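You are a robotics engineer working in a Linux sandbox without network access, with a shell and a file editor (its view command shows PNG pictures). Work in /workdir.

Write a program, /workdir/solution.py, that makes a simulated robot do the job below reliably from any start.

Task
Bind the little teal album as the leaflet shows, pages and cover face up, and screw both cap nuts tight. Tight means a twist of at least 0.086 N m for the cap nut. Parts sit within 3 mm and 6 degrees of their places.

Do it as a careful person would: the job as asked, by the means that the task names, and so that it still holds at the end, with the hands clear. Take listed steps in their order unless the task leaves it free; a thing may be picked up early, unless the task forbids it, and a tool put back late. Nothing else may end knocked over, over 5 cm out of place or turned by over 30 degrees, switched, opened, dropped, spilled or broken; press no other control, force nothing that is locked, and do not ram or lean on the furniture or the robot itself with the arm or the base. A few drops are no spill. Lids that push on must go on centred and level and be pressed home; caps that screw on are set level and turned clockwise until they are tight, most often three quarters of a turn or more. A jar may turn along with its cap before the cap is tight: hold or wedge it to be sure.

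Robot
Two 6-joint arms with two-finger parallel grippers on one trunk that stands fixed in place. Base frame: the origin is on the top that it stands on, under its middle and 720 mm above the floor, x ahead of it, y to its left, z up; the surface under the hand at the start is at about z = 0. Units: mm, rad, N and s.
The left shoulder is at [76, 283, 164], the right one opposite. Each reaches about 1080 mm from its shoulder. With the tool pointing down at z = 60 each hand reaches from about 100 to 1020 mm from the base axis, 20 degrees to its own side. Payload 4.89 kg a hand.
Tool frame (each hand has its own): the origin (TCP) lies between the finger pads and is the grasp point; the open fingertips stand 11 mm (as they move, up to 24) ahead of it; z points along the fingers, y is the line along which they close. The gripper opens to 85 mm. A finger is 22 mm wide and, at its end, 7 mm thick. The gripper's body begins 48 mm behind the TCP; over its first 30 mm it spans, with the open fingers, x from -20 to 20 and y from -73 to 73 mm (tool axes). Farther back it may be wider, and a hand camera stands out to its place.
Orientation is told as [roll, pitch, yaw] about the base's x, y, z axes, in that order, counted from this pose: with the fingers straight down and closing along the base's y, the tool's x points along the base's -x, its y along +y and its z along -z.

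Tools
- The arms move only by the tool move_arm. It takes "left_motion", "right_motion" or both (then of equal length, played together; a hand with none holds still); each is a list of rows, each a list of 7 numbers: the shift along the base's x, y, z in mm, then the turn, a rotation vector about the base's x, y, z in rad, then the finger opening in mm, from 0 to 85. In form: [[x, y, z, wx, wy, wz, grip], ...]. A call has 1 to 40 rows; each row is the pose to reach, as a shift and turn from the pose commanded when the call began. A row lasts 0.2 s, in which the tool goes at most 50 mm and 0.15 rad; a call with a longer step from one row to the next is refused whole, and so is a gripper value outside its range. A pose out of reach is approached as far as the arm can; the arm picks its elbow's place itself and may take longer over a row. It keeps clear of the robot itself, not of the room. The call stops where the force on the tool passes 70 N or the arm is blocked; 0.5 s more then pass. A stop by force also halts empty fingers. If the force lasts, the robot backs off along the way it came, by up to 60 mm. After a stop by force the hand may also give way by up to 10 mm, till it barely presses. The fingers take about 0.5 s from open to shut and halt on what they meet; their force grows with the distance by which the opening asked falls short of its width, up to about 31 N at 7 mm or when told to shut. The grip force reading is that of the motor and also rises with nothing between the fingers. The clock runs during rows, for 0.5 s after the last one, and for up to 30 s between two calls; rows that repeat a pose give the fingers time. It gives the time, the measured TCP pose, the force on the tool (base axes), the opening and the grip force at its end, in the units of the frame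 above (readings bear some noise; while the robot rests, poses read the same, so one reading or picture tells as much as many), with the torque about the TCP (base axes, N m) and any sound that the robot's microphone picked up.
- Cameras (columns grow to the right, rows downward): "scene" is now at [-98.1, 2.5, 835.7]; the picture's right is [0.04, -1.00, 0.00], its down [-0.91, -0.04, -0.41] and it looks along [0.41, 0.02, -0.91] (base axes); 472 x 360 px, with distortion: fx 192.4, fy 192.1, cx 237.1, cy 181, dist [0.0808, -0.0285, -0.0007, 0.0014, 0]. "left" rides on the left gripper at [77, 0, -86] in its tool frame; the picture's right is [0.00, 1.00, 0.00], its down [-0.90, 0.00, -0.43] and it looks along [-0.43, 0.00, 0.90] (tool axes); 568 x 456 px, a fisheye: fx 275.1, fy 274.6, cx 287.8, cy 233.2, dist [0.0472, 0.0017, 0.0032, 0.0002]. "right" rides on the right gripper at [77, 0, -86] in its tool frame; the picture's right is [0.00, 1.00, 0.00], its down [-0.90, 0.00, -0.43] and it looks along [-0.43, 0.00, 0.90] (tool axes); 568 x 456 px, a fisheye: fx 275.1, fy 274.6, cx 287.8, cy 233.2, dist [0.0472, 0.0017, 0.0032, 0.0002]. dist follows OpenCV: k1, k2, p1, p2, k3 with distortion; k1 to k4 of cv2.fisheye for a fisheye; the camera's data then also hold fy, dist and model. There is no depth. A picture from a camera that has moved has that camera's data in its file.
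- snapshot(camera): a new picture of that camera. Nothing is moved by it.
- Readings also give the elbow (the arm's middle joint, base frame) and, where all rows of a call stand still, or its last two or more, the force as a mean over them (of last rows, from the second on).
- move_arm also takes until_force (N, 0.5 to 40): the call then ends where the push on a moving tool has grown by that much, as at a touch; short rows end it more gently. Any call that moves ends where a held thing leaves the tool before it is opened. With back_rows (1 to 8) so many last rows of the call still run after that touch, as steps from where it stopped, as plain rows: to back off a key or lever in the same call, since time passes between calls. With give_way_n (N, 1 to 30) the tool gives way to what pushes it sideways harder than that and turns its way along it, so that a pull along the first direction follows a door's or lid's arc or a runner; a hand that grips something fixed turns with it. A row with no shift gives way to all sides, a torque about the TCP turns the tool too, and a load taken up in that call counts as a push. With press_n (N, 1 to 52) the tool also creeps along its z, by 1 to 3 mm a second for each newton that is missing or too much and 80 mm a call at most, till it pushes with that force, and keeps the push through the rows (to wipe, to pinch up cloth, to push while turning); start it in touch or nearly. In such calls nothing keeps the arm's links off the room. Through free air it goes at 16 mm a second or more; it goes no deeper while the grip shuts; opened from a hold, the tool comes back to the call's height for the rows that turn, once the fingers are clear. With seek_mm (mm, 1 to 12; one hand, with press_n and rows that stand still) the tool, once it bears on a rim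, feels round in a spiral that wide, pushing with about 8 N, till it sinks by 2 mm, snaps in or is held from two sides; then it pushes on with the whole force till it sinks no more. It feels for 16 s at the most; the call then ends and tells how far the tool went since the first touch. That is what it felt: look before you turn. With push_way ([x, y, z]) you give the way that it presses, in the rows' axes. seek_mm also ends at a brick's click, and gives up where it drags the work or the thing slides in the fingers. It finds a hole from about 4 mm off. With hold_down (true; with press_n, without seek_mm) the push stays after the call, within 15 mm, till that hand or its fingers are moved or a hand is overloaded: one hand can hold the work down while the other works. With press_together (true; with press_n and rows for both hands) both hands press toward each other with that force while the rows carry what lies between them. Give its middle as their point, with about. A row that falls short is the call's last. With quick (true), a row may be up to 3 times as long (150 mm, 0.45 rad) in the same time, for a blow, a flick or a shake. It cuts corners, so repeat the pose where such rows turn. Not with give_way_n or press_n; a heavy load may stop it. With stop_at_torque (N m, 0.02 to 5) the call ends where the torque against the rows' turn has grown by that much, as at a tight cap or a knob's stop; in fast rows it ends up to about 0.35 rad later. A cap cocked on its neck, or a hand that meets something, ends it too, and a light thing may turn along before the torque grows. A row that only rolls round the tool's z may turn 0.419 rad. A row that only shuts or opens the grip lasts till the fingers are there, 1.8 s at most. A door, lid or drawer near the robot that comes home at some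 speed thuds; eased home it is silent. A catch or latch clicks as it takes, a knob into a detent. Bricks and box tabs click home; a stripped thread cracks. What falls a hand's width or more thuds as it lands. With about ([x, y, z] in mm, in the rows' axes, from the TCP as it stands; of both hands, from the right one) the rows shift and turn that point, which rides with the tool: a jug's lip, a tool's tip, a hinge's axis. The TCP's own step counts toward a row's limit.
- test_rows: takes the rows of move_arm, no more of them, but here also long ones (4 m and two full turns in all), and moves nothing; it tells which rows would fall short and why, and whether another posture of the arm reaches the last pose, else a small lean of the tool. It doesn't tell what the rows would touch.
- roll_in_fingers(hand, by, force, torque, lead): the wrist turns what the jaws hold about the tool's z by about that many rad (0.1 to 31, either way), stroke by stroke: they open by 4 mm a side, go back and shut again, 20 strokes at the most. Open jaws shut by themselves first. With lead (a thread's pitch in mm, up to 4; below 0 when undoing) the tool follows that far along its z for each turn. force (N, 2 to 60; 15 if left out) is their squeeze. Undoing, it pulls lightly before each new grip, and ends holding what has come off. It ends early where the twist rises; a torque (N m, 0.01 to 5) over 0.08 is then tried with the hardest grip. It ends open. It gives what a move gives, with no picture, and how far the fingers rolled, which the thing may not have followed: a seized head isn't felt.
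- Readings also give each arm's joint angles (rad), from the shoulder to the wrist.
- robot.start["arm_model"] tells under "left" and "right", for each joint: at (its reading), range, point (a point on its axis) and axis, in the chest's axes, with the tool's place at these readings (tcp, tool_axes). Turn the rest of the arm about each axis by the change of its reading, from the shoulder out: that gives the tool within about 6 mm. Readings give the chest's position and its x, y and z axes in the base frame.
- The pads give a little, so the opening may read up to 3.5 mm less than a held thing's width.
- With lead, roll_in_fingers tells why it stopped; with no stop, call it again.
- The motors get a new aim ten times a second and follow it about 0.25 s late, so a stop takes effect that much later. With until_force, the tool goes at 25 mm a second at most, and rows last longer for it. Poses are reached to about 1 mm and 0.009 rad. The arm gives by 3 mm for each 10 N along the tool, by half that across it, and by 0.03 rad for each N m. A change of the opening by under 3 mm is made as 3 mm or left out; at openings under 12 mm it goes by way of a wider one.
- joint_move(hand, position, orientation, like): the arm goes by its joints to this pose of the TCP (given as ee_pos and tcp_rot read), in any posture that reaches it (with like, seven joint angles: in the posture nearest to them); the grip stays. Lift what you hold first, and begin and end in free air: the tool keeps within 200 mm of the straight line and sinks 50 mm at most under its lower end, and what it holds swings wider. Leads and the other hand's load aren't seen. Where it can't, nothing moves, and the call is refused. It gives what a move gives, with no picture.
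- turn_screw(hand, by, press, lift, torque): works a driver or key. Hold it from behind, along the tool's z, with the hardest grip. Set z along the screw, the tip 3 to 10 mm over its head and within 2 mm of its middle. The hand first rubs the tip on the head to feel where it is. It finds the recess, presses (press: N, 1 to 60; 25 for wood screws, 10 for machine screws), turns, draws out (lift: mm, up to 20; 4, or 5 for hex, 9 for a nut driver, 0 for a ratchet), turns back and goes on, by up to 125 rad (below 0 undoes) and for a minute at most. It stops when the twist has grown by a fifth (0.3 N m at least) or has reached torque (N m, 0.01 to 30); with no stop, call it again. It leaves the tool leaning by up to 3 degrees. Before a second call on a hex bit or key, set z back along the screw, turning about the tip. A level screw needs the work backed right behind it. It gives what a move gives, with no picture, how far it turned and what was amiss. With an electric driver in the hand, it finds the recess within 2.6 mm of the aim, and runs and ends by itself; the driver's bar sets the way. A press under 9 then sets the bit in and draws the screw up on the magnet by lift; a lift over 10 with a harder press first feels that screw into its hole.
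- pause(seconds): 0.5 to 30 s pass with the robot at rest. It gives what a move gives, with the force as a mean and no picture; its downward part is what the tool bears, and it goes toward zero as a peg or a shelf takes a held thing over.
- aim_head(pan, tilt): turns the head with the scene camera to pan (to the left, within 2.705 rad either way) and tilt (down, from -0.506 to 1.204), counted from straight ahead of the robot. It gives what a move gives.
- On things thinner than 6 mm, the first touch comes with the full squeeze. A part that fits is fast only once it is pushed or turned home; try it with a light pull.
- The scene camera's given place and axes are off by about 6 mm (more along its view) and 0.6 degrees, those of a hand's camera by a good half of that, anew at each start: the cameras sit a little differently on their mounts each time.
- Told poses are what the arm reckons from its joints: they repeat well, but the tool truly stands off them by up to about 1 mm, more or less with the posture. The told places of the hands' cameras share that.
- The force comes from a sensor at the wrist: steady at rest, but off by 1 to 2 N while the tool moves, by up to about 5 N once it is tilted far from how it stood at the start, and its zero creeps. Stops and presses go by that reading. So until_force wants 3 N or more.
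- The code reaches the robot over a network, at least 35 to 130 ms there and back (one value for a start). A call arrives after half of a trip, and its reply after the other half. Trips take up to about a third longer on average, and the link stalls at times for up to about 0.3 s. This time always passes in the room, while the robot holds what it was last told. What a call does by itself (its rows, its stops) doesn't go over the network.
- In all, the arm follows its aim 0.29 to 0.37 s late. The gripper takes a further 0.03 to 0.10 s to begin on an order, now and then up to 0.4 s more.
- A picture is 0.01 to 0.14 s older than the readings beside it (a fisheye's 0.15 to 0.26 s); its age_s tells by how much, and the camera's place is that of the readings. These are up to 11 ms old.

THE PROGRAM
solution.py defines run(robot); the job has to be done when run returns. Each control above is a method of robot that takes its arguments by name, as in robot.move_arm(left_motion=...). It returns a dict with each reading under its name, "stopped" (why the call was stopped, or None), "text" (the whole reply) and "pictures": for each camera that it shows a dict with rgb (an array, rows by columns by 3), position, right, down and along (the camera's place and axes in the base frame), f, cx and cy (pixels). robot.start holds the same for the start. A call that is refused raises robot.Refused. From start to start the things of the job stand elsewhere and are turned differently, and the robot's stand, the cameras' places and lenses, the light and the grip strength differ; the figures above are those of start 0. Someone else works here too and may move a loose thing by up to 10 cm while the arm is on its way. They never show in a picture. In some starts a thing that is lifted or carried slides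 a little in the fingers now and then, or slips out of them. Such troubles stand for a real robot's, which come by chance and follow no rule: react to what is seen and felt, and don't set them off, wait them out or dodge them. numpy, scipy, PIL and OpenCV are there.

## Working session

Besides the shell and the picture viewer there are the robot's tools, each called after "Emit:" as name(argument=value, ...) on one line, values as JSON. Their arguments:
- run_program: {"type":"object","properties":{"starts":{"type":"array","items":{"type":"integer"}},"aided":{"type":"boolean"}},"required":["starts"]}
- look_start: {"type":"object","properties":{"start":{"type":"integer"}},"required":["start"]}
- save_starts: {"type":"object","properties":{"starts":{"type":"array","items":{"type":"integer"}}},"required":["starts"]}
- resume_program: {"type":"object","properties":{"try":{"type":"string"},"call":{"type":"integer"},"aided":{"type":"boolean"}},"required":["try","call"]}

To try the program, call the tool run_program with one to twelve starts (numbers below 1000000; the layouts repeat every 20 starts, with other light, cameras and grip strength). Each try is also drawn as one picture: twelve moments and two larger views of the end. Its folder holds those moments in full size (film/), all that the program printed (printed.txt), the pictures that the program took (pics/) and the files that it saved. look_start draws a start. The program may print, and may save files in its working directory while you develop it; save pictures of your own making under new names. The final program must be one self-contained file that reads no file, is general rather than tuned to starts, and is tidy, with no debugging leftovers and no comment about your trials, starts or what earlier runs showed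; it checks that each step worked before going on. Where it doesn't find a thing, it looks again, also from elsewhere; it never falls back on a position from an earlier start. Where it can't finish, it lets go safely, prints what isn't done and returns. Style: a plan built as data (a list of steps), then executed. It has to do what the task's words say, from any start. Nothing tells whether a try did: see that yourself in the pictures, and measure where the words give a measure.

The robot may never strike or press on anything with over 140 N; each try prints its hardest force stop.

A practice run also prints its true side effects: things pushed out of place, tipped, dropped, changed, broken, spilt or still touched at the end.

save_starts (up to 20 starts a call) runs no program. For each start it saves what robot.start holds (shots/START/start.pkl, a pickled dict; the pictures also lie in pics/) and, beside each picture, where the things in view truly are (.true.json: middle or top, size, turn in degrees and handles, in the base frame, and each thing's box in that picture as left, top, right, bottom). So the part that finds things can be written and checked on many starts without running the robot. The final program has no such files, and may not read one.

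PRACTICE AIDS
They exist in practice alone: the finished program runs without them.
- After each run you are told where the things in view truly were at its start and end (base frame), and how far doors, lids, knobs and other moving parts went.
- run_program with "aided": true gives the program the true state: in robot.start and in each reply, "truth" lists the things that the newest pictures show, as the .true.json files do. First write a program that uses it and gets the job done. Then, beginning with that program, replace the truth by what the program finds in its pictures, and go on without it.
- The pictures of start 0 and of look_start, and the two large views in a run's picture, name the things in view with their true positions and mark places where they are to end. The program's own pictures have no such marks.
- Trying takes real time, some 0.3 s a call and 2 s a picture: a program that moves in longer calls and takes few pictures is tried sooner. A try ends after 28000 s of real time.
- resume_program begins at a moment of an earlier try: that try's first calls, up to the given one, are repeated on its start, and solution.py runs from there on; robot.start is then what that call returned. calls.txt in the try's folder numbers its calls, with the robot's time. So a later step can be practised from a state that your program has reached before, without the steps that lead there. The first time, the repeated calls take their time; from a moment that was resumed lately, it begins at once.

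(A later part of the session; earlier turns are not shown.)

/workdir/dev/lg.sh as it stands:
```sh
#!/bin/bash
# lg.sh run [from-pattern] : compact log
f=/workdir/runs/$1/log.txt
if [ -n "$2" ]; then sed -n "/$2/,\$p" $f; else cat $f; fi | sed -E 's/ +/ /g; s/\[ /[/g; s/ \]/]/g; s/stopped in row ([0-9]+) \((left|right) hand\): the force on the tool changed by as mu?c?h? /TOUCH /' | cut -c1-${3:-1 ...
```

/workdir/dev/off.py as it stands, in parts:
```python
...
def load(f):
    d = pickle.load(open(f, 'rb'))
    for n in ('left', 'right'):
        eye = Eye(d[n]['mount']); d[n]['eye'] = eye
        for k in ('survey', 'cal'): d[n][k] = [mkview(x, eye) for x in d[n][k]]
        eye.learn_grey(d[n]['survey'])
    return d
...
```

```bash
cd /workdir && cat runs/029_start0/log.txt | cut -c1-100; python3 - <<'E'
import pickle,re,collections
o=pickle.load(open('runs/029_start0/probe.pkl','rb'))
c=collections.Counter(re.sub(r'[-\d.]+','N',re.sub(r'row [\d, ]+','row ',x[5]))[:300] for x in o)
for k,v in c.most_common(20): print(v,k)
E
```

```text
[0] ===== probe
[0] --- own right (143, -299)
[0] -0.90 .  .  .  .  .  .  o  #  #+ #+ #+ .  
[0] -0.75 .  .  .  .  .  .  o  #  #+ #+ #+ .  
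[0] -0.60 .  .  .  .  .  .  o  #  #+ #+ .  .  
[0] -0.45 .  .  .  .  .  .  .  #+ #+ #+ .  .  
[0] -0.30 .  .  .  .  .  .  .  .  .  .  .  .  
[0] -0.15 .  .  .  .  .  .  .  .  .  .  .  .  
[0]  0.00 .  .  .  .  .  .  .  .  .  .  .  .  
[0]  0.15 .  .  .  .  .  .  .  .  .  .  .  .  
[0]  0.30 .  .  .  .  .  .  .  .  .  .  .  .  
[0]  0.45 .+ .+ #+ #+ .  .  .  .  .  .  .  .  
[0]  0.60 .+ #+ #+ #+ .  .  .  .  .  .  .  .  
[0]  0.75 #+ #+ #+ #+ #+ .  .  .  .  .  .  .+ 
[0]  0.90 #+ #+ #+ #+ #+ .  .  .  .  .  .  .+ 
[0] --- own right (211, -224)
[0] -0.90 o  .  .  .  #+ #+ o  .  #+ #+ #+ #+ 
[0] -0.75 o  .  .  .  o+ #+ o  #  #+ #+ #+ #+ 
[0] -0.60 o  .  .  .  .  #+ o  #  #+ #+ #+ #  
[0] -0.45 o  .  .  .  .  #+ o  #  #+ #+ #+ .  
[0] -0.30 o  o  .  o  .  #+ o  #  #+ #+ #+ .  
[0] -0.15 .  o  o  .  .  #+ o  #  #+ #+ #+ .  
[0]  0.00 .  .  .  .  .  .  .  #  .  .  .  .  
[0]  0.15 #+ #+ #+ #+ #+ .  .  o  o  .  .  #+ 
[0]  0.30 #+ #+ #+ #+ #+ .  o  o  .  o  .  #+ 
[0]  0.45 #+ #+ #+ #+ #+ .  o  .  .  .  .  #+ 
[0]  0.60 #+ #+ #+ #+ #+ #  o  .  .  .  .  #+ 
[0]  0.75 #+ #+ #+ #+ #+ #+ o  .  .  .  o+ #+ 
[0]  0.90 #+ #+ #+ #+ #+ #+ o  .  .  .  #+ #+ 
[0] --- own right (180, -350)
[0] -0.90 .  .  .  .  .  o  o  #+ #+ #+ .  .  
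[0] -0.75 .  .  .  .  .  o  o  #+ #+ #+ .  .  
[0] -0.60 .  .  .  .  .  o  o  #+ #+ .  .  .  
[0] -0.45 .  .  .  .  .  .  o  #+ #  .  .  .  
[0] -0.30 .  .  .  .  .  .  .  .  .  .  .  .  
[0] -0.15 .  .  .  .  .  .  .  .  .  .  .  .  
[0]  0.00 .  .  .  .  .  .  .  .  .  .  .  .  
[0]  0.15 .  .  .  .  .  .  .  .  .  .  .  .  
[0]  0.30 .  .  .  .  .  .  .  .  .  .  .  .  
[0]  0.45 .+ #+ #  .  .  .  .  .  .  .  .  .  
[0]  0.60 #+ #+ #+ .  .  .  .  .  .  .  .  .+ 
[0]  0.75 #+ #+ #+ #+ .  .  .  .  .  .  .  .+ 
[0]  0.90 #+ #+ #+ #+ .  .  .  .  .  .  .+ #+ 
[0] --- own right (170, -420)
[0] -0.90 .  .  .  .  .  o  o+ #+ .+ .  .  .  
[0] -0.75 .  .  .  .  .  o+ o+ #+ .  .  .  .  
[0] -0.60 .  .  .  .  .  o+ o+ #+ .  .  .  .  
[0] -0.45 .  .  .  .  .  .  .  .  .  .  .  .  
[0] -0.30 .  .  .  .  .  .  .  .  .  .  .  .  
[0] -0.15 .  .  .  .  .  .  .  .  .  .  .  .  
[0]  0.00 .  .  .  .  .  .  .  .  .  .  .  .  
[0]  0.15 .  .  .  .  .  .  .  .  .  .  .  .  
[0]  0.30 .  .  .  .  .  .  .  .  .  .  .  .  
[0]  0.45 .  .  .  .  .  .  .  .  .  .  .  .  
[0]  0.60 #+ #+ .  .  .  .  .  .  .  .  .  .+ 
[0]  0.75 #+ #+ .  .  .  .  .  .  .  .  .+ #+ 
[0]  0.90 #+ #+ .+ .  .  .  .  .  .  .  .+ #+ 
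[0] --- own right (130, -220)
[0] -0.90 o  .  .  .  .  #+ o  .  #  #+ .+ #+ 
[0] -0.75 o  .  .  .  .  #+ o  o  #  #+ o+ #+ 
[0] -0.60 o  .  .  .  .  o  o  o  #  #+ #+ #+ 
[0] -0.45 o  .  .  .  .  .  o+ o  #+ #+ #+ .  
[0] -0.30 o  .  .  .  .  .  o+ o  #+ #+ #+ .  
[0] -0.15 o  .  .  .  .  .  .  o  #+ #+ .  .  
[0]  0.00 .  .  .  .  .  .  .  o  .  .  .  .  
[0]  0.15 .  #+ #+ #+ .  .  o  o  .  .  .  .  
[0]  0.30 #+ #+ #+ #+ #+ .  o  .  .  .  .  .  
[0]  0.45 #+ #+ #+ #+ #+ .  o  .  .  .  .  .  
[0]  0.60 #+ #+ #+ #+ #+ #+ o  .  .  .  .  .  
[0]  0.75 #+ #+ #+ #+ o+ #+ o  .  .  .  .  .+ 
[0]  0.90 #+ #+ #+ #+ .+ #+ o  .  .  .  .  .+ 
[0] --- own right (120, -120)
[0] -0.90 o+ .  .  .  o  #+ o+ o  .  #+ .+ .+ 
[0] -0.75 o+ o  .  .  o  #+ o+ o  .  #+ .+ .+ 
[0] -0.60 #+ o  .  .  o  #+ o+ o  #  #+ .+ .+ 
[0] -0.45 #+ .  o  o  .  #+ o+ o  #  #+ #+ #+ 
[0] -0.30 #+ .  o  o  .  #+ o+ o+ #  #+ #+ #+ 
[0] -0.15 #+ #+ #+ #+ #+ #+ o+ o+ #  #+ #+ #+ 
[0]  0.00 #+ #+ #+ #+ #+ #+ o+ o+ #  #+ #+ #+ 
[0]  0.15 #+ #+ #+ #+ #+ #+ o+ o+ #  #+ #+ #+ 
[0]  0.30 #+ #+ #+ #+ #+ #+ o+ .  o  o  .  #+ 
[0]  0.45 #+ #+ #+ #+ #+ #+ o+ .  o  o  .  #+ 
[0]  0.60 #+ #+ #+ #+ #+ .+ o+ o  .  .  o  #+ 
[0]  0.75 #+ #+ #+ #+ .+ .+ o+ o  .  .  o  #+ 
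[0]  0.90 #+ #+ #+ #+ .+ .+ o+ .  .  .  o  #+ 
[0] --- own right (180, -490)
[0] -0.90 .  .  .  o  o  o+ o+ #+ .  .  .  .  
[0] -0.75 .  .  .  o  o  o+ o+ #+ .  .  .  .  
[0] -0.60 .  .  .  o  o  o+ o+ .  .  .  .  .  
[0] -0.45 .  .  .  .  o+ o+ o  .  .  .  .  .  
[0] -0.30 .  .  .  .  .  .  .  .  .  .  .  .  
[0] -0.15 .  .  .  .  .  .  .  .  .  .  .  .  
[0]  0.00 .  .  .  .  .  .  .  .  .  .  .  .  
[0]  0.15 .  .  .  .  .  .  .  .  .  .  .  .  
[0]  0.30 .  .  .  .  .  .  .  .  .  .  .  .  
[0]  0.45 #  .  .  .  .  .  .  .  .  .  .+ #+ 
[0]  0.60 #+ .  .  .  .  .  .  .  .  .+ o+ #+ 
[0]  0.75 #+ #+ .  .  .  .  .  .  .  .+ o+ #+ 
[0]  0.90 #+ #+ .  .  .  .  .  .  .+ o+ o+ #+ 
[0] --- other left (143, -299)
[0] -0.90 .+ .+ .+ .  .  .+ .+ .+ .+ #+ .+ .+ 
[0] -0.75 .+ .+ .+ .  .  .+ .+ .+ .+ .+ .+ .+ 
[0] -0.60 .+ .+ .+ .  .  .+ .+ .+ .+ .+ .+ .+ 
[0] -0.45 .+ .+ .+ .  .  .+ .+ .+ .+ .+ .+ .+ 
[0] -0.30 .+ .+ .+ .  .  .+ .+ .+ .+ .+ .+ .+ 
[0] -0.15 .+ .+ .+ .  .  .+ .+ .+ .+ .+ .+ .+ 
[0]  0.00 .+ .+ .+ .+ .  .+ .+ .+ .+ .+ .+ .+ 
[0]  0.15 .+ .+ .+ .+ .  .+ .+ .+ .+ .+ .+ .+ 
[0]  0.30 .+ .+ .+ .+ .  .+ .+ .+ .+ .+ .+ .+ 
[0]  0.45 .+ .+ .+ .+ .  .+ .+ .+ .+ .+ .+ .+ 
[0]  0.60 .+ .+ .+ .+ .  .+ .+ .+ .+ .+ .+ .+ 
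[0]  0.75 .+ .+ .+ .+ .+ .+ .+ .+ .+ .+ .+ .+ 
[0]  0.90 .+ .+ .+ .+ .+ .+ .+ .+ .+ .+ .+ .+ 
[0] --- other left (130, -220)
[0] -0.90 o+ .+ .+ .  .  .+ o+ #+ #+ #+ .+ .+ 
[0] -0.75 o+ .+ .+ .  .  .+ o+ #+ #+ #+ .+ .+ 
[0] -0.60 o+ .+ .+ .  .  .+ .+ #+ #+ #+ .+ .+ 
[0] -0.45 o+ .+ .+ .  .  .+ .+ #+ #+ #+ #+ .+ 
[0] -0.30 .+ .+ .+ .  .  .+ .+ .+ .+ o+ o+ .+ 
[0] -0.15 .+ .+ .+ .+ .  .+ .+ .+ .+ .+ .+ .+ 
[0]  0.00 .+ .+ .+ .+ .  .+ .+ .+ .+ .+ .+ .+ 
[0]  0.15 .+ .+ .+ .+ .  .+ .+ .+ .+ .+ .+ .+ 
[0]  0.30 .+ .+ .+ .+ .  .+ .+ .+ .+ .+ .+ .+ 
[0]  0.45 .+ .+ .+ .+ .  .+ .+ .+ .+ .+ .+ .+ 
[0]  0.60 .+ .+ .+ #+ .  .+ .+ .+ .+ .+ .+ .+ 
[0]  0.75 .+ #+ #+ #+ .  .+ o+ .+ .+ .+ .+ .+ 
[0]  0.90 #+ #+ #+ #+ .+ .+ o+ .+ .+ .+ .+ .+ 
[0] --- other left (120, -120)
[0] -0.90 .+ o+ .+ .  .  o+ o+ #+ #+ #+ .+ .+ 
[0] -0.75 .+ o+ .+ .  .  o+ o+ #+ #+ #+ .+ .+ 
[0] -0.60 .+ #+ .+ .  .  o+ o+ #+ #+ #+ .+ .+ 
[0] -0.45 .+ #+ .+ .+ .  o+ o+ #+ #+ #+ #+ .+ 
[0] -0.30 .+ #+ o+ .+ .  o+ o+ #+ #+ #+ #+ #+ 
[0] -0.15 #+ #+ #+ o+ o  o+ o+ #+ #+ #+ #+ #+ 
[0]  0.00 #+ #+ #+ #+ o  o+ o+ #+ #+ #+ #+ #+ 
[0]  0.15 #+ #+ #+ #+ o  o+ #+ #+ #+ #+ #+ #+ 
[0]  0.30 #+ #+ #+ #+ o  o+ .+ #+ o+ .+ .+ #+ 
[0]  0.45 #+ #+ #+ #+ o  .+ .+ #+ .+ .+ .+ #+ 
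[0]  0.60 #+ #+ #+ #+ o  .+ .+ o+ .+ .+ .+ #+ 
[0]  0.75 #+ #+ #+ #+ o  .+ .+ o+ .+ .+ .+ #+ 
[0]  0.90 #+ #+ #+ #+ .  .+ .+ o+ .+ .+ .+ #+ 
385 right hand would fall short: row (row : the arm would meet the robot's body; short by N mm and N rad; no clear posture reaches the last pose from here)
376 every row is in reach
254 right hand would fall short: row (row : the arm would meet the robot's body; short by N mm and N rad; no clear posture reaches the last pose from here; it does with the tool turned by [N, N, N] rad about the base axes)
141 left hand would fall short: row (row : the arm would meet the other arm; short by N mm and N rad; no clear posture reaches the last pose from here)
87 left hand would fall short: row (row : the arm would meet the other arm; short by N mm and N rad; no clear posture reaches the last pose from here; it does with the tool turned by [N, N, N] rad about the base axes)
66 right hand would fall short: row (row : joint N at its end (N is at the shoulder); short by N mm and N rad; another posture of the arm reaches the last pose)
63 right hand would fall short: row (row : the arm would meet the robot's body; short by N mm and N rad; another posture of the arm reaches the last pose)
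39 left hand would fall short: row (row : joint N at its end (N is at the shoulder); short by N mm and N rad; no clear posture reaches the last pose from here)
33 left hand would fall short: row (row : joint N at its end (N is at the shoulder); short by N mm and N rad; no clear posture reaches the last pose from here; it does with the tool turned by [N, N, N] rad about the base axes)
32 right hand would fall short: row (row : joint N at its end (N is at the shoulder); short by N mm and N rad; no clear posture reaches the last pose from here; it does with the tool turned by [N, N, N] rad about the base axes)
25 left hand would fall short: row (row : the arm would meet the robot's body; short by N mm and N rad; no clear posture reaches the last pose from here; it does with the tool turned by [N, N, N] rad about the base axes)
25 left hand would fall short: row (row : joint N at its end (N is at the shoulder); short by N mm and N rad; another posture of the arm reaches the last pose)
13 right hand would fall short: row (row : joint N at its end (N is at the shoulder); short by N mm and N rad; no clear posture reaches the last pose from here)
12 left hand would fall short: row (row : the arm would meet the other arm; short by N mm and N rad; another posture of the arm reaches the last pose)
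5 left hand would fall short: row (row : the arm would meet the robot's body; short by N mm and N rad; no clear posture reaches the last pose from here)
4 left hand would fall short: row (row : the arm would meet the robot's body; short by N mm and N rad; another posture of the arm reaches the last pose)
```

```bash
cd /workdir && ./dev/lg.sh 028_start8 "first cap" 200 | sed -n 14,40p; echo; ./dev/lg.sh 028_start12 "first cap" 200 | sed -n 14,44p; for r in runs/028_*; do echo $r $(grep -E "\] roll" $r/log.txt | awk '{printf "%s/%s%s ", $3,$4, ($5 ~ /^\[/ ? "" : "*")}' | cut -c1-200); done
```

```text
[70] in hand [0.25 0.42 -15.08] hd -0.00 lean [0.2 -0.] 0.76 was [0.13 0.33 -15.12] hd -0.00 lean [0.2 -0.] opening 17.5
[70] line up [0.07 -0.7 -0.15] nudge [0.29 0.36 0.]
[71] in hand [0.19 0.47 -15.11] hd -0.00 lean [0.2 -0.] 0.76 was [0.25 0.42 -15.08] hd -0.00 lean [0.2 -0.] opening 17.5
[71] line up [0.35 0.08 -0.43] nudge [0.33 -0.06 0.]
[71] feel TOUCH [319.98 -26.06 56.6] hd -139.61 lean [0.1 0.1] [-0.1, 0.5, 1.6]
[72] in hand [0.14 0.36 -15.13] hd -0.00 lean [0.2 -0.] 0.76 was [0.19 0.47 -15.11] hd -0.00 lean [0.2 -0.] opening 17.5
[72] nut bottom over tip -3.7671533602923546 [0.43 -0.11]
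[72] roll 13.003 6 [319.28 -25.86 55.] hd -164.70 lean [-0.6 0.4] 
[72] roll 13.003 6 [318.38 -25.96 52.] hd -164.99 lean [0.8 -0.3] 
[72] roll 12.322 8 the twist at the wrist rose to the torque asked for [320.08 -25.26 50.5] hd -179.48 lean [-0.4 -0.] 
[72] roll 13.003 7 [319.78 -26.16 49.8] hd -169.00 lean [-0.2 0.2] 
[72] roll 5.899 5 the twist at the wrist rose to the torque asked for [319.58 -25.86 50.1] hd -117.89 lean [0.2 0.] 
[72] roll 2.775 6 the twist at the wrist rose to the torque asked for [319.98 -26.06 50.4] hd 168.71 lean [0. 0.2] 
[72] roll 5.917 7 the twist at the wrist rose to the torque asked for [319.88 -25.56 50.1] hd -168.48 lean [-0.3 -0.7] 
[72] roll 0.559 2 the twist at the wrist rose to the torque asked for [319.78 -26.06 50.9] hd -124.19 lean [-0.2 0.1] 
[72] MISHAP the cap nut does not come tight
 <cp 7 t=765.4>
[72] roll 5.812 7 the twist at the wrist rose to the torque asked for [320.28 -25.36 50.3] hd -159.60 lean [0.3 -0.5] 
[72] roll 0.628 2 the twist at the wrist rose to the torque asked for [319.28 -25.66 50.7] hd -126.49 lean [-0.1 -0.4] 
[72] roll 3.107 4 the twist at the wrist rose to the torque asked for [320.38 -24.86 50.9] hd -155.99 lean [-0.3 -0.2] 
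[72] roll 0.628 2 the twist at the wrist rose to the torque asked for [319.88 -25.76 50.8] hd -127.63 lean [0.3 -0.] 
[72] roll 0.838 2 the twist at the wrist rose to the torque asked for [320.08 -25.86 51.4] hd -127.80 lean [-0.3 0.] 
[72] roll 2.653 4 the twist at the wrist rose to the torque asked for [320.08 -25.86 50.4] hd -123.11 lean [0.1 -0.1] 
[72] roll 3.718 4 the twist at the wrist rose to the torque asked for [321.18 -26.06 51.2] hd 155.02 lean [-0.3 0.3] 
[72] roll 0.628 2 the twist at the wrist rose to the torque asked for [319.58 -25.76 50.8] hd -130.78 lean [0.1 -0.3] 
[72] MISHAP the cap nut does not come tight
 <cp 8 t=985.8>

[68] feel TOUCH [320.9 -25.09 56.4] hd 135.71 lean [-0.2 -0.] [0.1, -0.4, 1.3]
[69] in hand [-0.34 0.47 -15.36] hd 0.00 lean [-0.1 -0.1] 0.83 was [-0.17 0.36 -15.28] hd 0.00 lean [-0.1 -0.1] opening 17.8
[69] nut bottom over tip -4.071838157166006 [0.65 0.56]
[69] roll 13.003 6 [319.8 -25.59 53.3] hd 110.73 lean [-0.2 -0.4] 
[69] roll 13.003 6 [321.2 -26.09 54.3] hd 110.21 lean [-0.3 0.5] 
[69] roll 13.003 6 [320.6 -25.39 50.5] hd 110.79 lean [-0.4 -0.] 
[69] roll 5.061 4 it turns too hard, or the strokes slip, at about 0.16 N m [320.5 -26.19 49.9] hd -14.53 lean [0. 0.4] 
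[69] MISHAP the left hand could not turn the cap nut: it turns too hard, or the strokes slip, at about 0.16 N m
 <cp 7 t=548.9>
[69] roll 2.758 4 it turns too hard, or the strokes slip, at about 0.15 N m [320.8 -25.19 50.5] hd 117.89 lean [0.1 0.1] 
[69] MISHAP the left hand could not turn the cap nut: it turns too hard, or the strokes slip, at about 0.15 N m
 <cp 8 t=592.8>
[69] roll 12.305 9 the twist at the wrist rose to the torque asked for [320.8 -25.79 48.5] hd 110.79 lean [-0.7 -0.] 
[69] roll 4.555 4 it turns too hard, or the strokes slip, at about 0.16 N m [321.2 -25.59 50.1] hd 15.22 lean [-0.1 0.4] 
[69] MISHAP the left hand could not turn the cap nut: it turns too hard, or the strokes slip, at about 0.16 N m
 <cp 9 t=711.5>
[69] roll 10.14 7 [321. -25.59 49.2] hd 94.00 lean [-0.6 -0.2] 
[69] roll 11.24 10 [321.4 -25.49 48.9] hd 30.11 lean [0.4 -0.5] 
[69] roll 13.003 9 [320.8 -25.49 48.9] hd 110.50 lean [-0.9 -0.1] 
[69] roll 12.043 9 [320.8 -25.69 49.7] hd -16.82 lean [0.6 0.2] 
[69] roll 13.003 8 [321. -25.79 48.4] hd 110.50 lean [0.2 0.1] 
[69] roll 13.003 6 [320.7 -25.09 49.] hd 110.90 lean [-0.3 0.] 
[69] roll 13.003 6 [320.7 -25.79 49.1] hd 110.90 lean [-0.8 -0.2] 
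[69] roll 13.003 6 [321.1 -25.79 48.9] hd 111.30 lean [-0.6 0.1] 
[69] MISHAP the cap nut does not come tight
 <cp 10 t=1281.9>
[69] roll 10.524 10 [321.1 -25.69 49.2] hd 71.60 lean [-0.7 0.4] 
[69] roll 3.368 4 the twist at the wrist rose to the torque asked for [320.8 -25.79 50.6] hd 82.48 lean [-0.1 0.1] 
[69] roll 3.368 4 the twist at the wrist rose to the torque asked for [320.8 -26.09 50.3] hd 82.02 lean [-0.2 0.1] 
[69] roll 3.368 4 it turns too hard, or the strokes slip, at about 0.16 N m [320.6 -26.19 50.3] hd 81.39 lean [0.2 -0.3] 
[69] MISHAP the left hand could not turn the cap nut: it turns too hard, or the strokes slip, at about 0.16 N m
runs/028_start10
runs/028_start12 13.003/6 13.003/6 13.003/6 5.061/4* 2.758/4* 12.305/9* 4.555/4* 10.14/7 11.24/10 13.003/9 12.043/9 13.003/8 13.003/6 13.003/6 13.003/6 10.524/10 3.368/4* 3.368/4* 3.368/4* 13.003/6 12.043/9 11.345/6*
runs/028_start13 13.003/6 13.003/6 12.06/7* 0.017/2* 13.003/6 13.003/6 12.287/7* 0.105/2*
runs/028_start14 13.003/6 13.003/6 12.06/7* 0.768/2* 0.716/2* 0.716/2* 0.716/2* 0.017/2* 13.003/6 13.003/6 12.305/7* 0.105/2*
runs/028_start16 13.003/6 13.003/6 12.043/7* 0.122/2* 13.003/6 13.003/6 12.27/7* 0.209/2*
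runs/028_start17
runs/028_start19 13.003/6 13.003/6 12.043/7* 0.89/2* 3.299/5* 6.789/8 3.491/4* 0.471/2*
runs/028_start4 13.003/6 13.003/6 12.619/7* 0.157/2* 13.003/6 13.003/6 12.06/7* 0.454/2*
runs/028_start6 13.003/6 13.003/6 12.06/7* 0.768/2* 0.017/2* 13.003/6 13.003/6 12.322/7* 0.314/2*
runs/028_start7 13.003/6 13.003/6 11.641/6* 0.017/2*
runs/028_start8 13.003/6 13.003/6 12.322/8* 13.003/7 5.899/5* 2.775/6* 5.917/7* 0.559/2* 5.812/7* 0.628/2* 3.107/4* 0.628/2* 0.838/2* 2.653/4* 3.718/4* 0.628/2* 7.138/5* 9.913/9 3.683/6* 9.896/7 7.854/7* 6.423/6* 0.8
runs/028_start9 13.003/6 13.003/6 12.147/7* 0.227/2* 13.003/6 13.003/6 12.06/7* 0.611/2* 0.541/2* 0.367/2*
```

```bash
cd /workdir && ./dev/lg.sh 028_start10 "cream" 200 | head -50; ./dev/lg.sh 028_start17 "spacer" 200 | head -90
```

```text
[14] found cream page [394.38 104.83 19.46] hd -90.99 lean [0.2 -0.5] 1.0
[14] found front cover [290.28 -395.02 18.68] hd -87.96 lean [0.2 -0.7] 0.99
[14] found cap nut [213.4 -164.85 15.55] hd -0.00 lean [0. 0.] 0.9
[14] found cap nut [397.44 -500.86 18.63] hd 0.00 lean [0. 0.] 0.81
[14] ===== thread the yellow page onto the posts
 <cp 0 t=74.0>
[15] inspect yellow page [340.13 -254.92 7.9] hd 53.30 lean [0. -0.] 0.91
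[15] grasp [338.17 -257.55 27.2] hd -126.70 lean [7.4 -5.5] open 64.0 grounded True cost 1.74
[16] last look [340.16 -255.14 8.12] hd 53.26 lean [0.9 0.2] 0.98
[16] feel None [337.52 -258.28 31.] hd -126.71 lean [7.2 -5.5] [0.1, -0.1, 0.7]
[16] feel TOUCH [337.92 -258.38 28.7] hd -126.71 lean [7.2 -5.6] [-3.9, -0.3, 5.9]
[16] gripped opening 49.2 force 2.3 [-0.4, -1.9, 5.2] short 1.6
[16] MISHAP the fingers did not take hold of the yellow page
 <cp 1 t=109.4>
[17] inspect yellow page [340.97 -255.52 7.9] hd 53.50 lean [0. -0.] 0.98
[17] grasp [352.44 -240.03 27.2] hd 53.50 lean [-7.4 5.5] open 64.0 grounded True cost 1.84
[18] last look [340.93 -255.54 7.88] hd 53.48 lean [-0.2 0.4] 0.98
[18] feel None [352.62 -239.98 31.3] hd 53.26 lean [-7. 5.4] [-0.8, -0.4, 0.3]
[18] feel TOUCH [352.52 -240.58 25.7] hd 53.26 lean [-7. 5.4] [-0.4, 0.1, 1.1]
[18] gripped opening 55.5 force 20.7 [0.0, -0.8, 4.6] short -1.54
[19] in hand [15.39 0.18 -22.45] hd -179.76 lean [-0. 8.7] 0.92 was [15.19 0. -22.69] hd -179.81 lean [0.1 9.1] opening 55.5
[20] in hand [15.39 0.17 -22.51] hd -179.75 lean [-0.2 8.7] 0.93 was [15.39 0.18 -22.45] hd -179.76 lean [-0. 8.7] opening 55.5
[21] in hand [15.37 0.17 -22.52] hd -179.74 lean [-0.2 8.6] 0.93 was [15.39 0.17 -22.51] hd -179.75 lean [-0.2 8.7] opening 55.5
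[21] line up [-0.47 -0.22 -0.45 -0.45 -0.22 0.01] nudge [0. 0. 0.]
[22] in hand [15.35 0.17 -22.51] hd -179.75 lean [-0.2 8.6] 0.93 was [15.37 0.17 -22.52] hd -179.74 lean [-0.2 8.6] opening 55.5
[22] line up [0.41 -0.27 0.36 0.46 -0.27 0.13] nudge [-0.28 -0.13 0.]
[23] in hand [15.35 0.15 -22.55] hd -179.76 lean [-0.1 8.7] 0.93 was [15.35 0.17 -22.51] hd -179.75 lean [-0.2 8.6] opening 55.5
[23] line up [-0.46 0.21 0.24 -0.42 0.21 -0.05] nudge [-0.02 -0.29 0.]
[24] in hand [15.38 0.15 -22.57] hd -179.77 lean [-0.1 8.7] 0.93 was [15.35 0.15 -22.55] hd -179.76 lean [-0.1 8.7] opening 55.5
[24] line up [-0.46 0.18 0.39 -0.42 0.18 0.05] nudge [-0.28 -0.17 0.]
[24] feel None [299.62 -83.78 32.9] hd -90.33 lean [8.4 0.1] [-0.2, -0.8, 1.0]
[25] in hand [15.53 0.18 -22.26] hd -179.75 lean [-0.3 8.2] 0.86 was [15.38 0.15 -22.57] hd -179.77 lean [-0.1 8.7] opening 55.5
[25] lowered [299.69 -65.27 13.4] hd -90.05 lean [0.3 -0.2] holes [-39.72 19.58 4.27 40.28 19.55 3.89]
[26] seated? [299.62 -65.51 11.73] hd -90.16 lean [-0.1 0.6] 0.92 rise [0.08 0.16]
[26] ===== thread the spacer strip onto the posts
 <cp 2 t=163.3>
[28] inspect spacer strip [210.6 41.14 8.82] hd -175.44 lean [-1.9 -4.5] 0.94
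[28] grasp [201.17 41.12 26.74] hd -175.44 lean [-1.9 -4.5] open 22.0 grounded False cost 0.13
[29] last look [210.5 41.07 8.44] hd -175.45 lean [1. -4.8] 0.89
[29] feel None [201.02 41.22 30.6] hd -175.42 lean [-1.3 -4.3] [0.1, -0.5, -0.4]
[29] feel None [200.82 41.12 26.6] hd -175.42 lean [-1.3 -4.3] [0.2, -0.2, 0.3]
[29] gripped opening 14.1 force 25.0 [-0.1, -0.2, 0.1] short -0.06
[30] in hand [8.54 0.01 -18.57] hd 179.66 lean [-0. -0.4] 0.86 was [8.32 0. -18.69] hd 179.94 lean [-0.1 -0.3] opening 14.1
[31] in hand [8.05 -0.03 -18.51] hd 179.72 lean [-0. -0.5] 0.78 was [8.54 0.01 -18.57] hd 179.66 lean [-0. -0.4] opening 14.1
[32] in hand [7.82 -0.06 -18.47] hd 179.81 lean [0. -0.6] 0.82 was [8.05 -0.03 -18.51] hd 179.72 lean [-0. -0.5] opening 14.1
[32] line up [-0.47 0.61 -0.33 -0.38 0.61 0.06] nudge [0. 0. 0.]
[33] in hand [7.67 -0.05 -18.43] hd 179.84 lean [0. -0.7] 0.86 was [7.82 -0.06 -18.47] hd 179.81 lean [0. -0.6] opening 14.1
[33] line up [0.28 -0.29 -0.39 0.32 -0.29 0.09] nudge [-0.25 0.37 0.]
[33] feel TOUCH [319.92 -72.08 47.4] hd -89.87 lean [-0.4 -0.1] [0.1, -0.3, 1.2]
[34] in hand [7.53 -0.03 -18.33] hd 179.85 lean [0.1 -0.7] 0.8 was [7.67 -0.05 -18.43] hd 179.84 lean [0. -0.7] opening 14.1
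[14] found spacer strip [327.83 -437.12 19.35] hd -117.82 lean [-1.1 15.2] 0.99
[14] found spacer strip [408.61 177.17 9.79] hd 3.57 lean [2.8 0.1] 0.99
[14] found pink page [426.02 255.48 15.53] hd 28.14 lean [-0.2 10.2] 0.96
[14] found cream page [342.55 90.3 14.17] hd 63.16 lean [0.3 6.2] 0.96
[14] found front cover [290.47 -395.91 18.65] hd -88.00 lean [-0.3 -1.4] 0.77
[14] found cap nut [227.73 25.64 19.98] hd 0.00 lean [-0. 0.] 0.87
[14] found cap nut [213.69 -139.16 17.02] hd -0.00 lean [-0. 0.] 0.79
[14] ===== thread the yellow page onto the posts
 <cp 0 t=75.9>
[15] inspect yellow page [362.64 -238.24 13.83] hd -29.19 lean [-5.8 -0.5] 0.97
[15] grasp [365.02 -237.93 30.8] hd 150.04 lean [-1.3 7.5] open 64.0 grounded False cost 0.43
[16] last look [362.6 -238.04 13.89] hd -29.15 lean [-5.7 -0.7] 0.97
[16] feel None [366.2 -237.54 34.8] hd 150.21 lean [-0.8 7.5] [-0.2, -0.4, -0.1]
[16] feel None [364.6 -238.44 30.4] hd 150.21 lean [-0.8 7.5] [-0.4, -0.2, 0.0]
[16] gripped opening 55.6 force 18.6 [-0.5, 0.0, 0.4] short -0.44
[17] in hand [-0.38 -0.09 -16.92] hd -0.30 lean [-0.1 -9.3] 0.88 was [-0.05 0. -16.89] hd -0.10 lean [-0.1 -9.5] opening 55.6
[17] MISHAP the right hand was stopped: stopped in row 8 (right hand): the held thing left the tool; the commanded pose is now the measured one
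 <cp 1 t=114.4>
[18] found yellow page [340.53 -183.89 14.88] hd -49.83 lean [7.5 -9.5] 0.91
[19] inspect yellow page [340.6 -184.13 14.38] hd -49.90 lean [8. -10.3] 0.97
[19] grasp [342.18 -185.66 27.74] hd 130.10 lean [6.6 5.6] open 64.0 grounded True cost 3.32
[20] last look [340.52 -184.58 14.17] hd -49.89 lean [8.1 -10.4] 0.78
[20] feel None [343. -186.24 31.6] hd 129.92 lean [6.1 5.6] [-0.1, -0.2, 0.2]
[20] feel TOUCH [341.7 -185.94 25.5] hd 129.92 lean [6.2 5.6] [-0.1, -0.3, 0.6]
[20] gripped opening 54.4 force 18.0 [-0.8, -1.2, 3.3] short -1.88
[21] in hand [-0.25 -0.09 -13.03] hd 0.44 lean [13. -9.] 0.92 was [0.04 0. -14.06] hd 0.12 lean [13.1 -9.1] opening 54.4
[21] MISHAP the yellow page sits askew in the fingers
 <cp 2 t=136.9>
[21] lay down yellow page [310.13 -225.3 8.5] hd -89.97 lean [0. 0.] on edge False
[21] feel TOUCH [313.4 -227.54 34.5] hd 87.87 lean [9.3 12.9] [0.2, -0.7, 0.5]
[22] inspect yellow page [311.11 -225.01 8.5] hd -89.58 lean [0. -0.] 0.97
[22] grasp [311.09 -221.73 27.81] hd -89.58 lean [-9.2 -0.1] open 64.0 grounded True cost 1.6
[23] last look [311.09 -225.11 8.35] hd -89.55 lean [0.7 -0.9] 0.98
[23] feel None [310.8 -221.34 32.3] hd -89.59 lean [-9.3 0.] [0.1, 0.1, 0.2]
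[23] feel TOUCH [311.3 -222.14 25.6] hd -89.59 lean [-9.3 0.] [-0.6, 0.0, 0.5]
[23] gripped opening 55.6 force 19.5 [-0.6, -0.5, 2.0] short -2.24
[24] in hand [-0.17 0.03 -19.04] hd -179.94 lean [-0.4 -9.7] 0.92 was [-0.02 0. -19.46] hd -179.99 lean [-0. -9.3] opening 55.6
[25] in hand [-0.2 0.03 -19.05] hd -179.91 lean [-0.5 -9.8] 0.9 was [-0.17 0.03 -19.04] hd -179.94 lean [-0.4 -9.7] opening 55.6
[26] in hand [-0.21 0.07 -19.05] hd -179.90 lean [-0.7 -9.9] 0.91 was [-0.2 0.03 -19.05] hd -179.91 lean [-0.5 -9.8] opening 55.6
[26] line up [-0.05 0.23 -0.19 -0.05 0.23 0.32] nudge [0. 0. 0.]
[26] feel None [300.9 -62.04 32.7] hd -89.99 lean [-9.6 0.5] [0.5, -0.1, 0.2]
[27] in hand [-0.31 0.07 -19.08] hd -179.89 lean [-0.9 -9.9] 0.79 was [-0.21 0.07 -19.05] hd -179.90 lean [-0.7 -9.9] opening 55.6
[27] lowered [300.41 -65.2 13.97] hd -89.96 lean [0.4 -0.4] holes [-40.01 19.93 5.19 39.99 19.99 4.62]
[28] seated? [300.72 -65.16 11.47] hd -90.12 lean [0.2 0.4] 0.94 rise [0.23 0.]
[28] ===== thread the spacer strip onto the posts
 <cp 3 t=187.5>
[30] inspect spacer strip [327.32 -436.47 20.73] hd -117.88 lean [-1. 16.3] 0.98
[30] grasp [331.67 -439.38 42.14] hd 59.93 lean [7.1 11.7] open 22.0 grounded False cost 0.51
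[31] last look [327.59 -436.69 21.58] hd -117.97 lean [-0.1 16.] 0.87
[31] feel None [331.8 -440.54 46.] hd 60.08 lean [7.4 12.] [-0.4, -1.0, -0.2]
[31] feel None [332.4 -439.64 42.3] hd 60.08 lean [7.4 12.1] [-0.3, -0.6, 0.0]
[31] gripped opening 14.0 force 19.0 [-0.1, -0.5, -0.3] short 0.35
[32] in hand [-0.55 0.03 -22.41] hd -0.31 lean [0.2 -9.] 0.82 was [-0.39 0. -22.27] hd -0.16 lean [0.2 -9.1] opening 14.0
[32] MISHAP the right hand was stopped: stopped in row 17 (right hand): the held thing left the tool; the commanded pose is now the measured one
 <cp 4 t=213.7>
[33] found spacer strip [322.04 -275.8 11.19] hd 154.66 lean [2. 0.4] 1.0
[35] inspect spacer strip [322.28 -275.77 9.5] hd 154.92 lean [-0. -0.] 0.99
[35] grasp [325.79 -277.41 32.04] hd 154.92 lean [3.9 8.3] open 22.0 grounded True cost 0.74
[36] last look [322.18 -276.22 9.74] hd 154.75 lean [0.2 0.4] 1.0
[36] feel None [325.9 -278.04 35.9] hd 155.02 lean [4. 8.4] [0.2, -0.8, -0.3]
[36] feel TOUCH [325.8 -278.14 31.7] hd 155.02 lean [3.9 8.4] [0.3, -0.5, 0.3]
[36] gripped opening 14.0 force 19.8 [0.2, -0.6, 0.0] short -0.29
[37] in hand [-0.48 0.1 -22.17] hd 179.50 lean [0. -9.5] 0.92 was [-0.48 0. -22.88] hd -179.74 lean [0. -9.3] opening 14.0
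[38] in hand [-0.68 -0.02 -21.86] hd 179.59 lean [0. -9.6] 0.83 was [-0.48 0.1 -22.17] hd 179.50 lean [0. -9.5] opening 14.0
[39] in hand [-0.58 -0.19 -21.6] hd 179.75 lean [0. -9.6] 0.78 was [-0.68 -0.02 -21.86] hd 179.59 lean [0. -9.6] opening 14.0
[39] line up [0.45 -0.29 -0.3 0.45 -0.29 0.3] nudge [0. 0. 0.]
[40] in hand [-0.74 -0.02 -21.5] hd 179.62 lean [0. -9.6] 0.83 was [-0.58 -0.19 -21.6] hd 179.75 lean [0. -9.6] opening 14.0
[40] line up [-0.59 0.14 -0.15 -0.39 0.14 0.48] nudge [0.27 -0.17 0.]
[41] in hand [-0.91 -0.05 -21.38] hd 179.59 lean [0. -9.6] 0.73 was [-0.74 -0.02 -21.5] hd 179.62 lean [0. -9.6] opening 14.0
[41] line up [0.82 0.23 -0.63 0.37 0.23 -0.71] nudge [-0.03 -0.09 0.]
[42] in hand [-0.78 -0.07 -21.39] hd 179.58 lean [0. -9.6] 0.82 was [-0.91 -0.05 -21.38] hd 179.59 lean [0. -9.6] opening 14.0
[42] line up [-0.07 -0.22 0.19 -0.51 -0.23 0.1] nudge [0.33 0.05 0.]
[43] in hand [-0.75 -0.07 -21.42] hd 179.60 lean [0. -9.6] 0.83 was [-0.78 -0.07 -21.39] hd 179.58 lean [0. -9.6] opening 14.0
[43] line up [-0.16 -0.25 0.12 -0.63 -0.25 0.02] nudge [0.16 -0.09 0.]
[43] feel TOUCH [321.9 -60.94 46.5] hd -89.36 lean [-9.7 -0.3] [3.6, 0.2, 0.4]
[43] MISHAP the spacer strip slipped out of the fingers
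 <cp 5 t=257.4>
[44] found spacer strip [319.91 -65.61 15.28] hd -90.21 lean [1.5 30.6] 0.72
[46] inspect spacer strip [408.46 177.3 9.5] hd 3.60 lean [0. -0.] 0.95
[46] grasp [437.29 179.11 32.05] hd -176.40 lean [-0.6 9.1] open 22.0 grounded True cost 1.03
[47] last look [408.33 177.37 9.87] hd 3.54 lean [-0.3 -0.1] 1.0
[47] feel None [438.26 179.35 35.6] hd -176.39 lean [-0.4 9.2] [0.8, -0.2, 0.1]
[47] feel TOUCH [437.56 179.35 32.] hd -176.39 lean [-0.4 9.2] [0.6, 0.3, 0.8]
[47] gripped opening 14.0 force 19.2 [0.7, -0.2, 0.2] short 0.01
[48] in hand [-25.42 0.2 -26.] hd -0.18 lean [-0.5 -9.6] 0.91 was [-25.24 0. -27.04] hd -0.03 lean [-0.2 -9.1] opening 14.0
[49] in hand [-25.43 0.3 -25.94] hd -0.09 lean [-0.5 -9.6] 0.69 was [-25.42 0.2 -26.] hd -0.18 lean [-0.5 -9.6] opening 14.0
[50] in hand [-25.41 0.38 -25.91] hd -0.18 lean [-0.5 -9.6] 0.68 was [-25.43 0.3 -25.94] hd -0.09 lean [-0.5 -9.6] opening 14.0
[50] line up [0.28 -0.13 0.43 0.52 -0.13 0.41] nudge [0. 0. 0.]
[51] in hand [-25.41 0.29 -25.93] hd -0.11 lean [-0.5 -9.6] 0.74 was [-25.41 0.38 -25.91] hd -0.18 lean [-0.5 -9.6] opening 14.0
[51] line up [0.34 0.03 -0.23 0.54 0.03 -0.43] nudge [0.24 -0.08 0.]
```

```bash
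cd /workdir && ./dev/lg.sh 028_start10 "thread the cream" 200 | head -30; python3 dev/pv.py 028_start10 1.0 3 54 55 56 58 59 60
```

```text
[52] ===== thread the cream page onto the posts
 <cp 6 t=304.5>
[53] inspect cream page [394.71 105.22 18.37] hd -91.07 lean [-0.5 0.3] 0.98
[53] grasp [394.78 105.37 33.68] hd 88.93 lean [-0.5 0.3] open 64.0 grounded False cost 0.05
[54] last look [394.67 104.83 18.14] hd -91.09 lean [-0.4 -0.1] 1.0
[54] feel None [394.97 105.57 37.4] hd 88.73 lean [-0.6 0.2] [0.1, 0.4, 0.2]
[54] feel None [395.07 105.27 34.1] hd 88.73 lean [-0.6 0.2] [0.2, 0.6, 0.0]
[54] gripped opening 55.5 force 20.2 [0.0, 0.4, 0.3] short 0.6
[54] MISHAP the left hand was stopped: stopped in row 6 (left hand): the held thing left the tool; the commanded pose is now the measured one
 <cp 7 t=323.9>
[55] found cream page [398.59 105.24 18.91] hd -92.47 lean [-0.3 0.9] 0.95
[56] inspect cream page [398.51 105.47 18.68] hd -92.45 lean [-0.6 0.1] 0.96
[56] grasp [398.53 105.62 33.99] hd 87.55 lean [-0.6 0.1] open 64.0 grounded False cost 0.05
[57] last look [398.54 105.15 18.25] hd -92.45 lean [-0.5 -0.5] 1.0
[57] feel None [398.67 105.77 37.8] hd 87.58 lean [-0.6 -0.4] [0.3, 0.6, -0.4]
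[57] feel None [398.67 105.87 33.7] hd 87.58 lean [-0.6 -0.4] [0.3, 0.4, -0.1]
[57] gripped opening 55.5 force 20.0 [0.2, 0.4, 0.2] short -0.02
[58] in hand [0.52 0.01 -15.29] hd -0.03 lean [-0.1 0.] 0.98 was [0.48 0. -15.19] hd -0.04 lean [0. 0.1] opening 55.5
[58] MISHAP the left hand was stopped: stopped in row 10 (left hand): the held thing left the tool; the commanded pose is now the measured one
 <cp 8 t=342.6>
[59] found cream page [307.32 -55.22 31.96] hd -90.95 lean [-0.4 -21.2] 0.93
[60] inspect cream page [307.14 -55.09 32.2] hd -90.95 lean [-0.1 -21.4] 0.96
[60] MISHAP there is no room to grasp the cream page
 <cp 9 t=350.0>
[61] inspect cream page [307.12 -55.01 32.09] hd -90.93 lean [-0.2 -21.4] 0.95
[61] MISHAP there is no room to grasp the cream page
 <cp 10 t=355.8>
[62] inspect cream page [307.15 -55.03 32.] hd -90.94 lean [-0.3 -21.3] 0.96
[62] MISHAP there is no room to grasp the cream page
 <cp 11 t=361.7>
```

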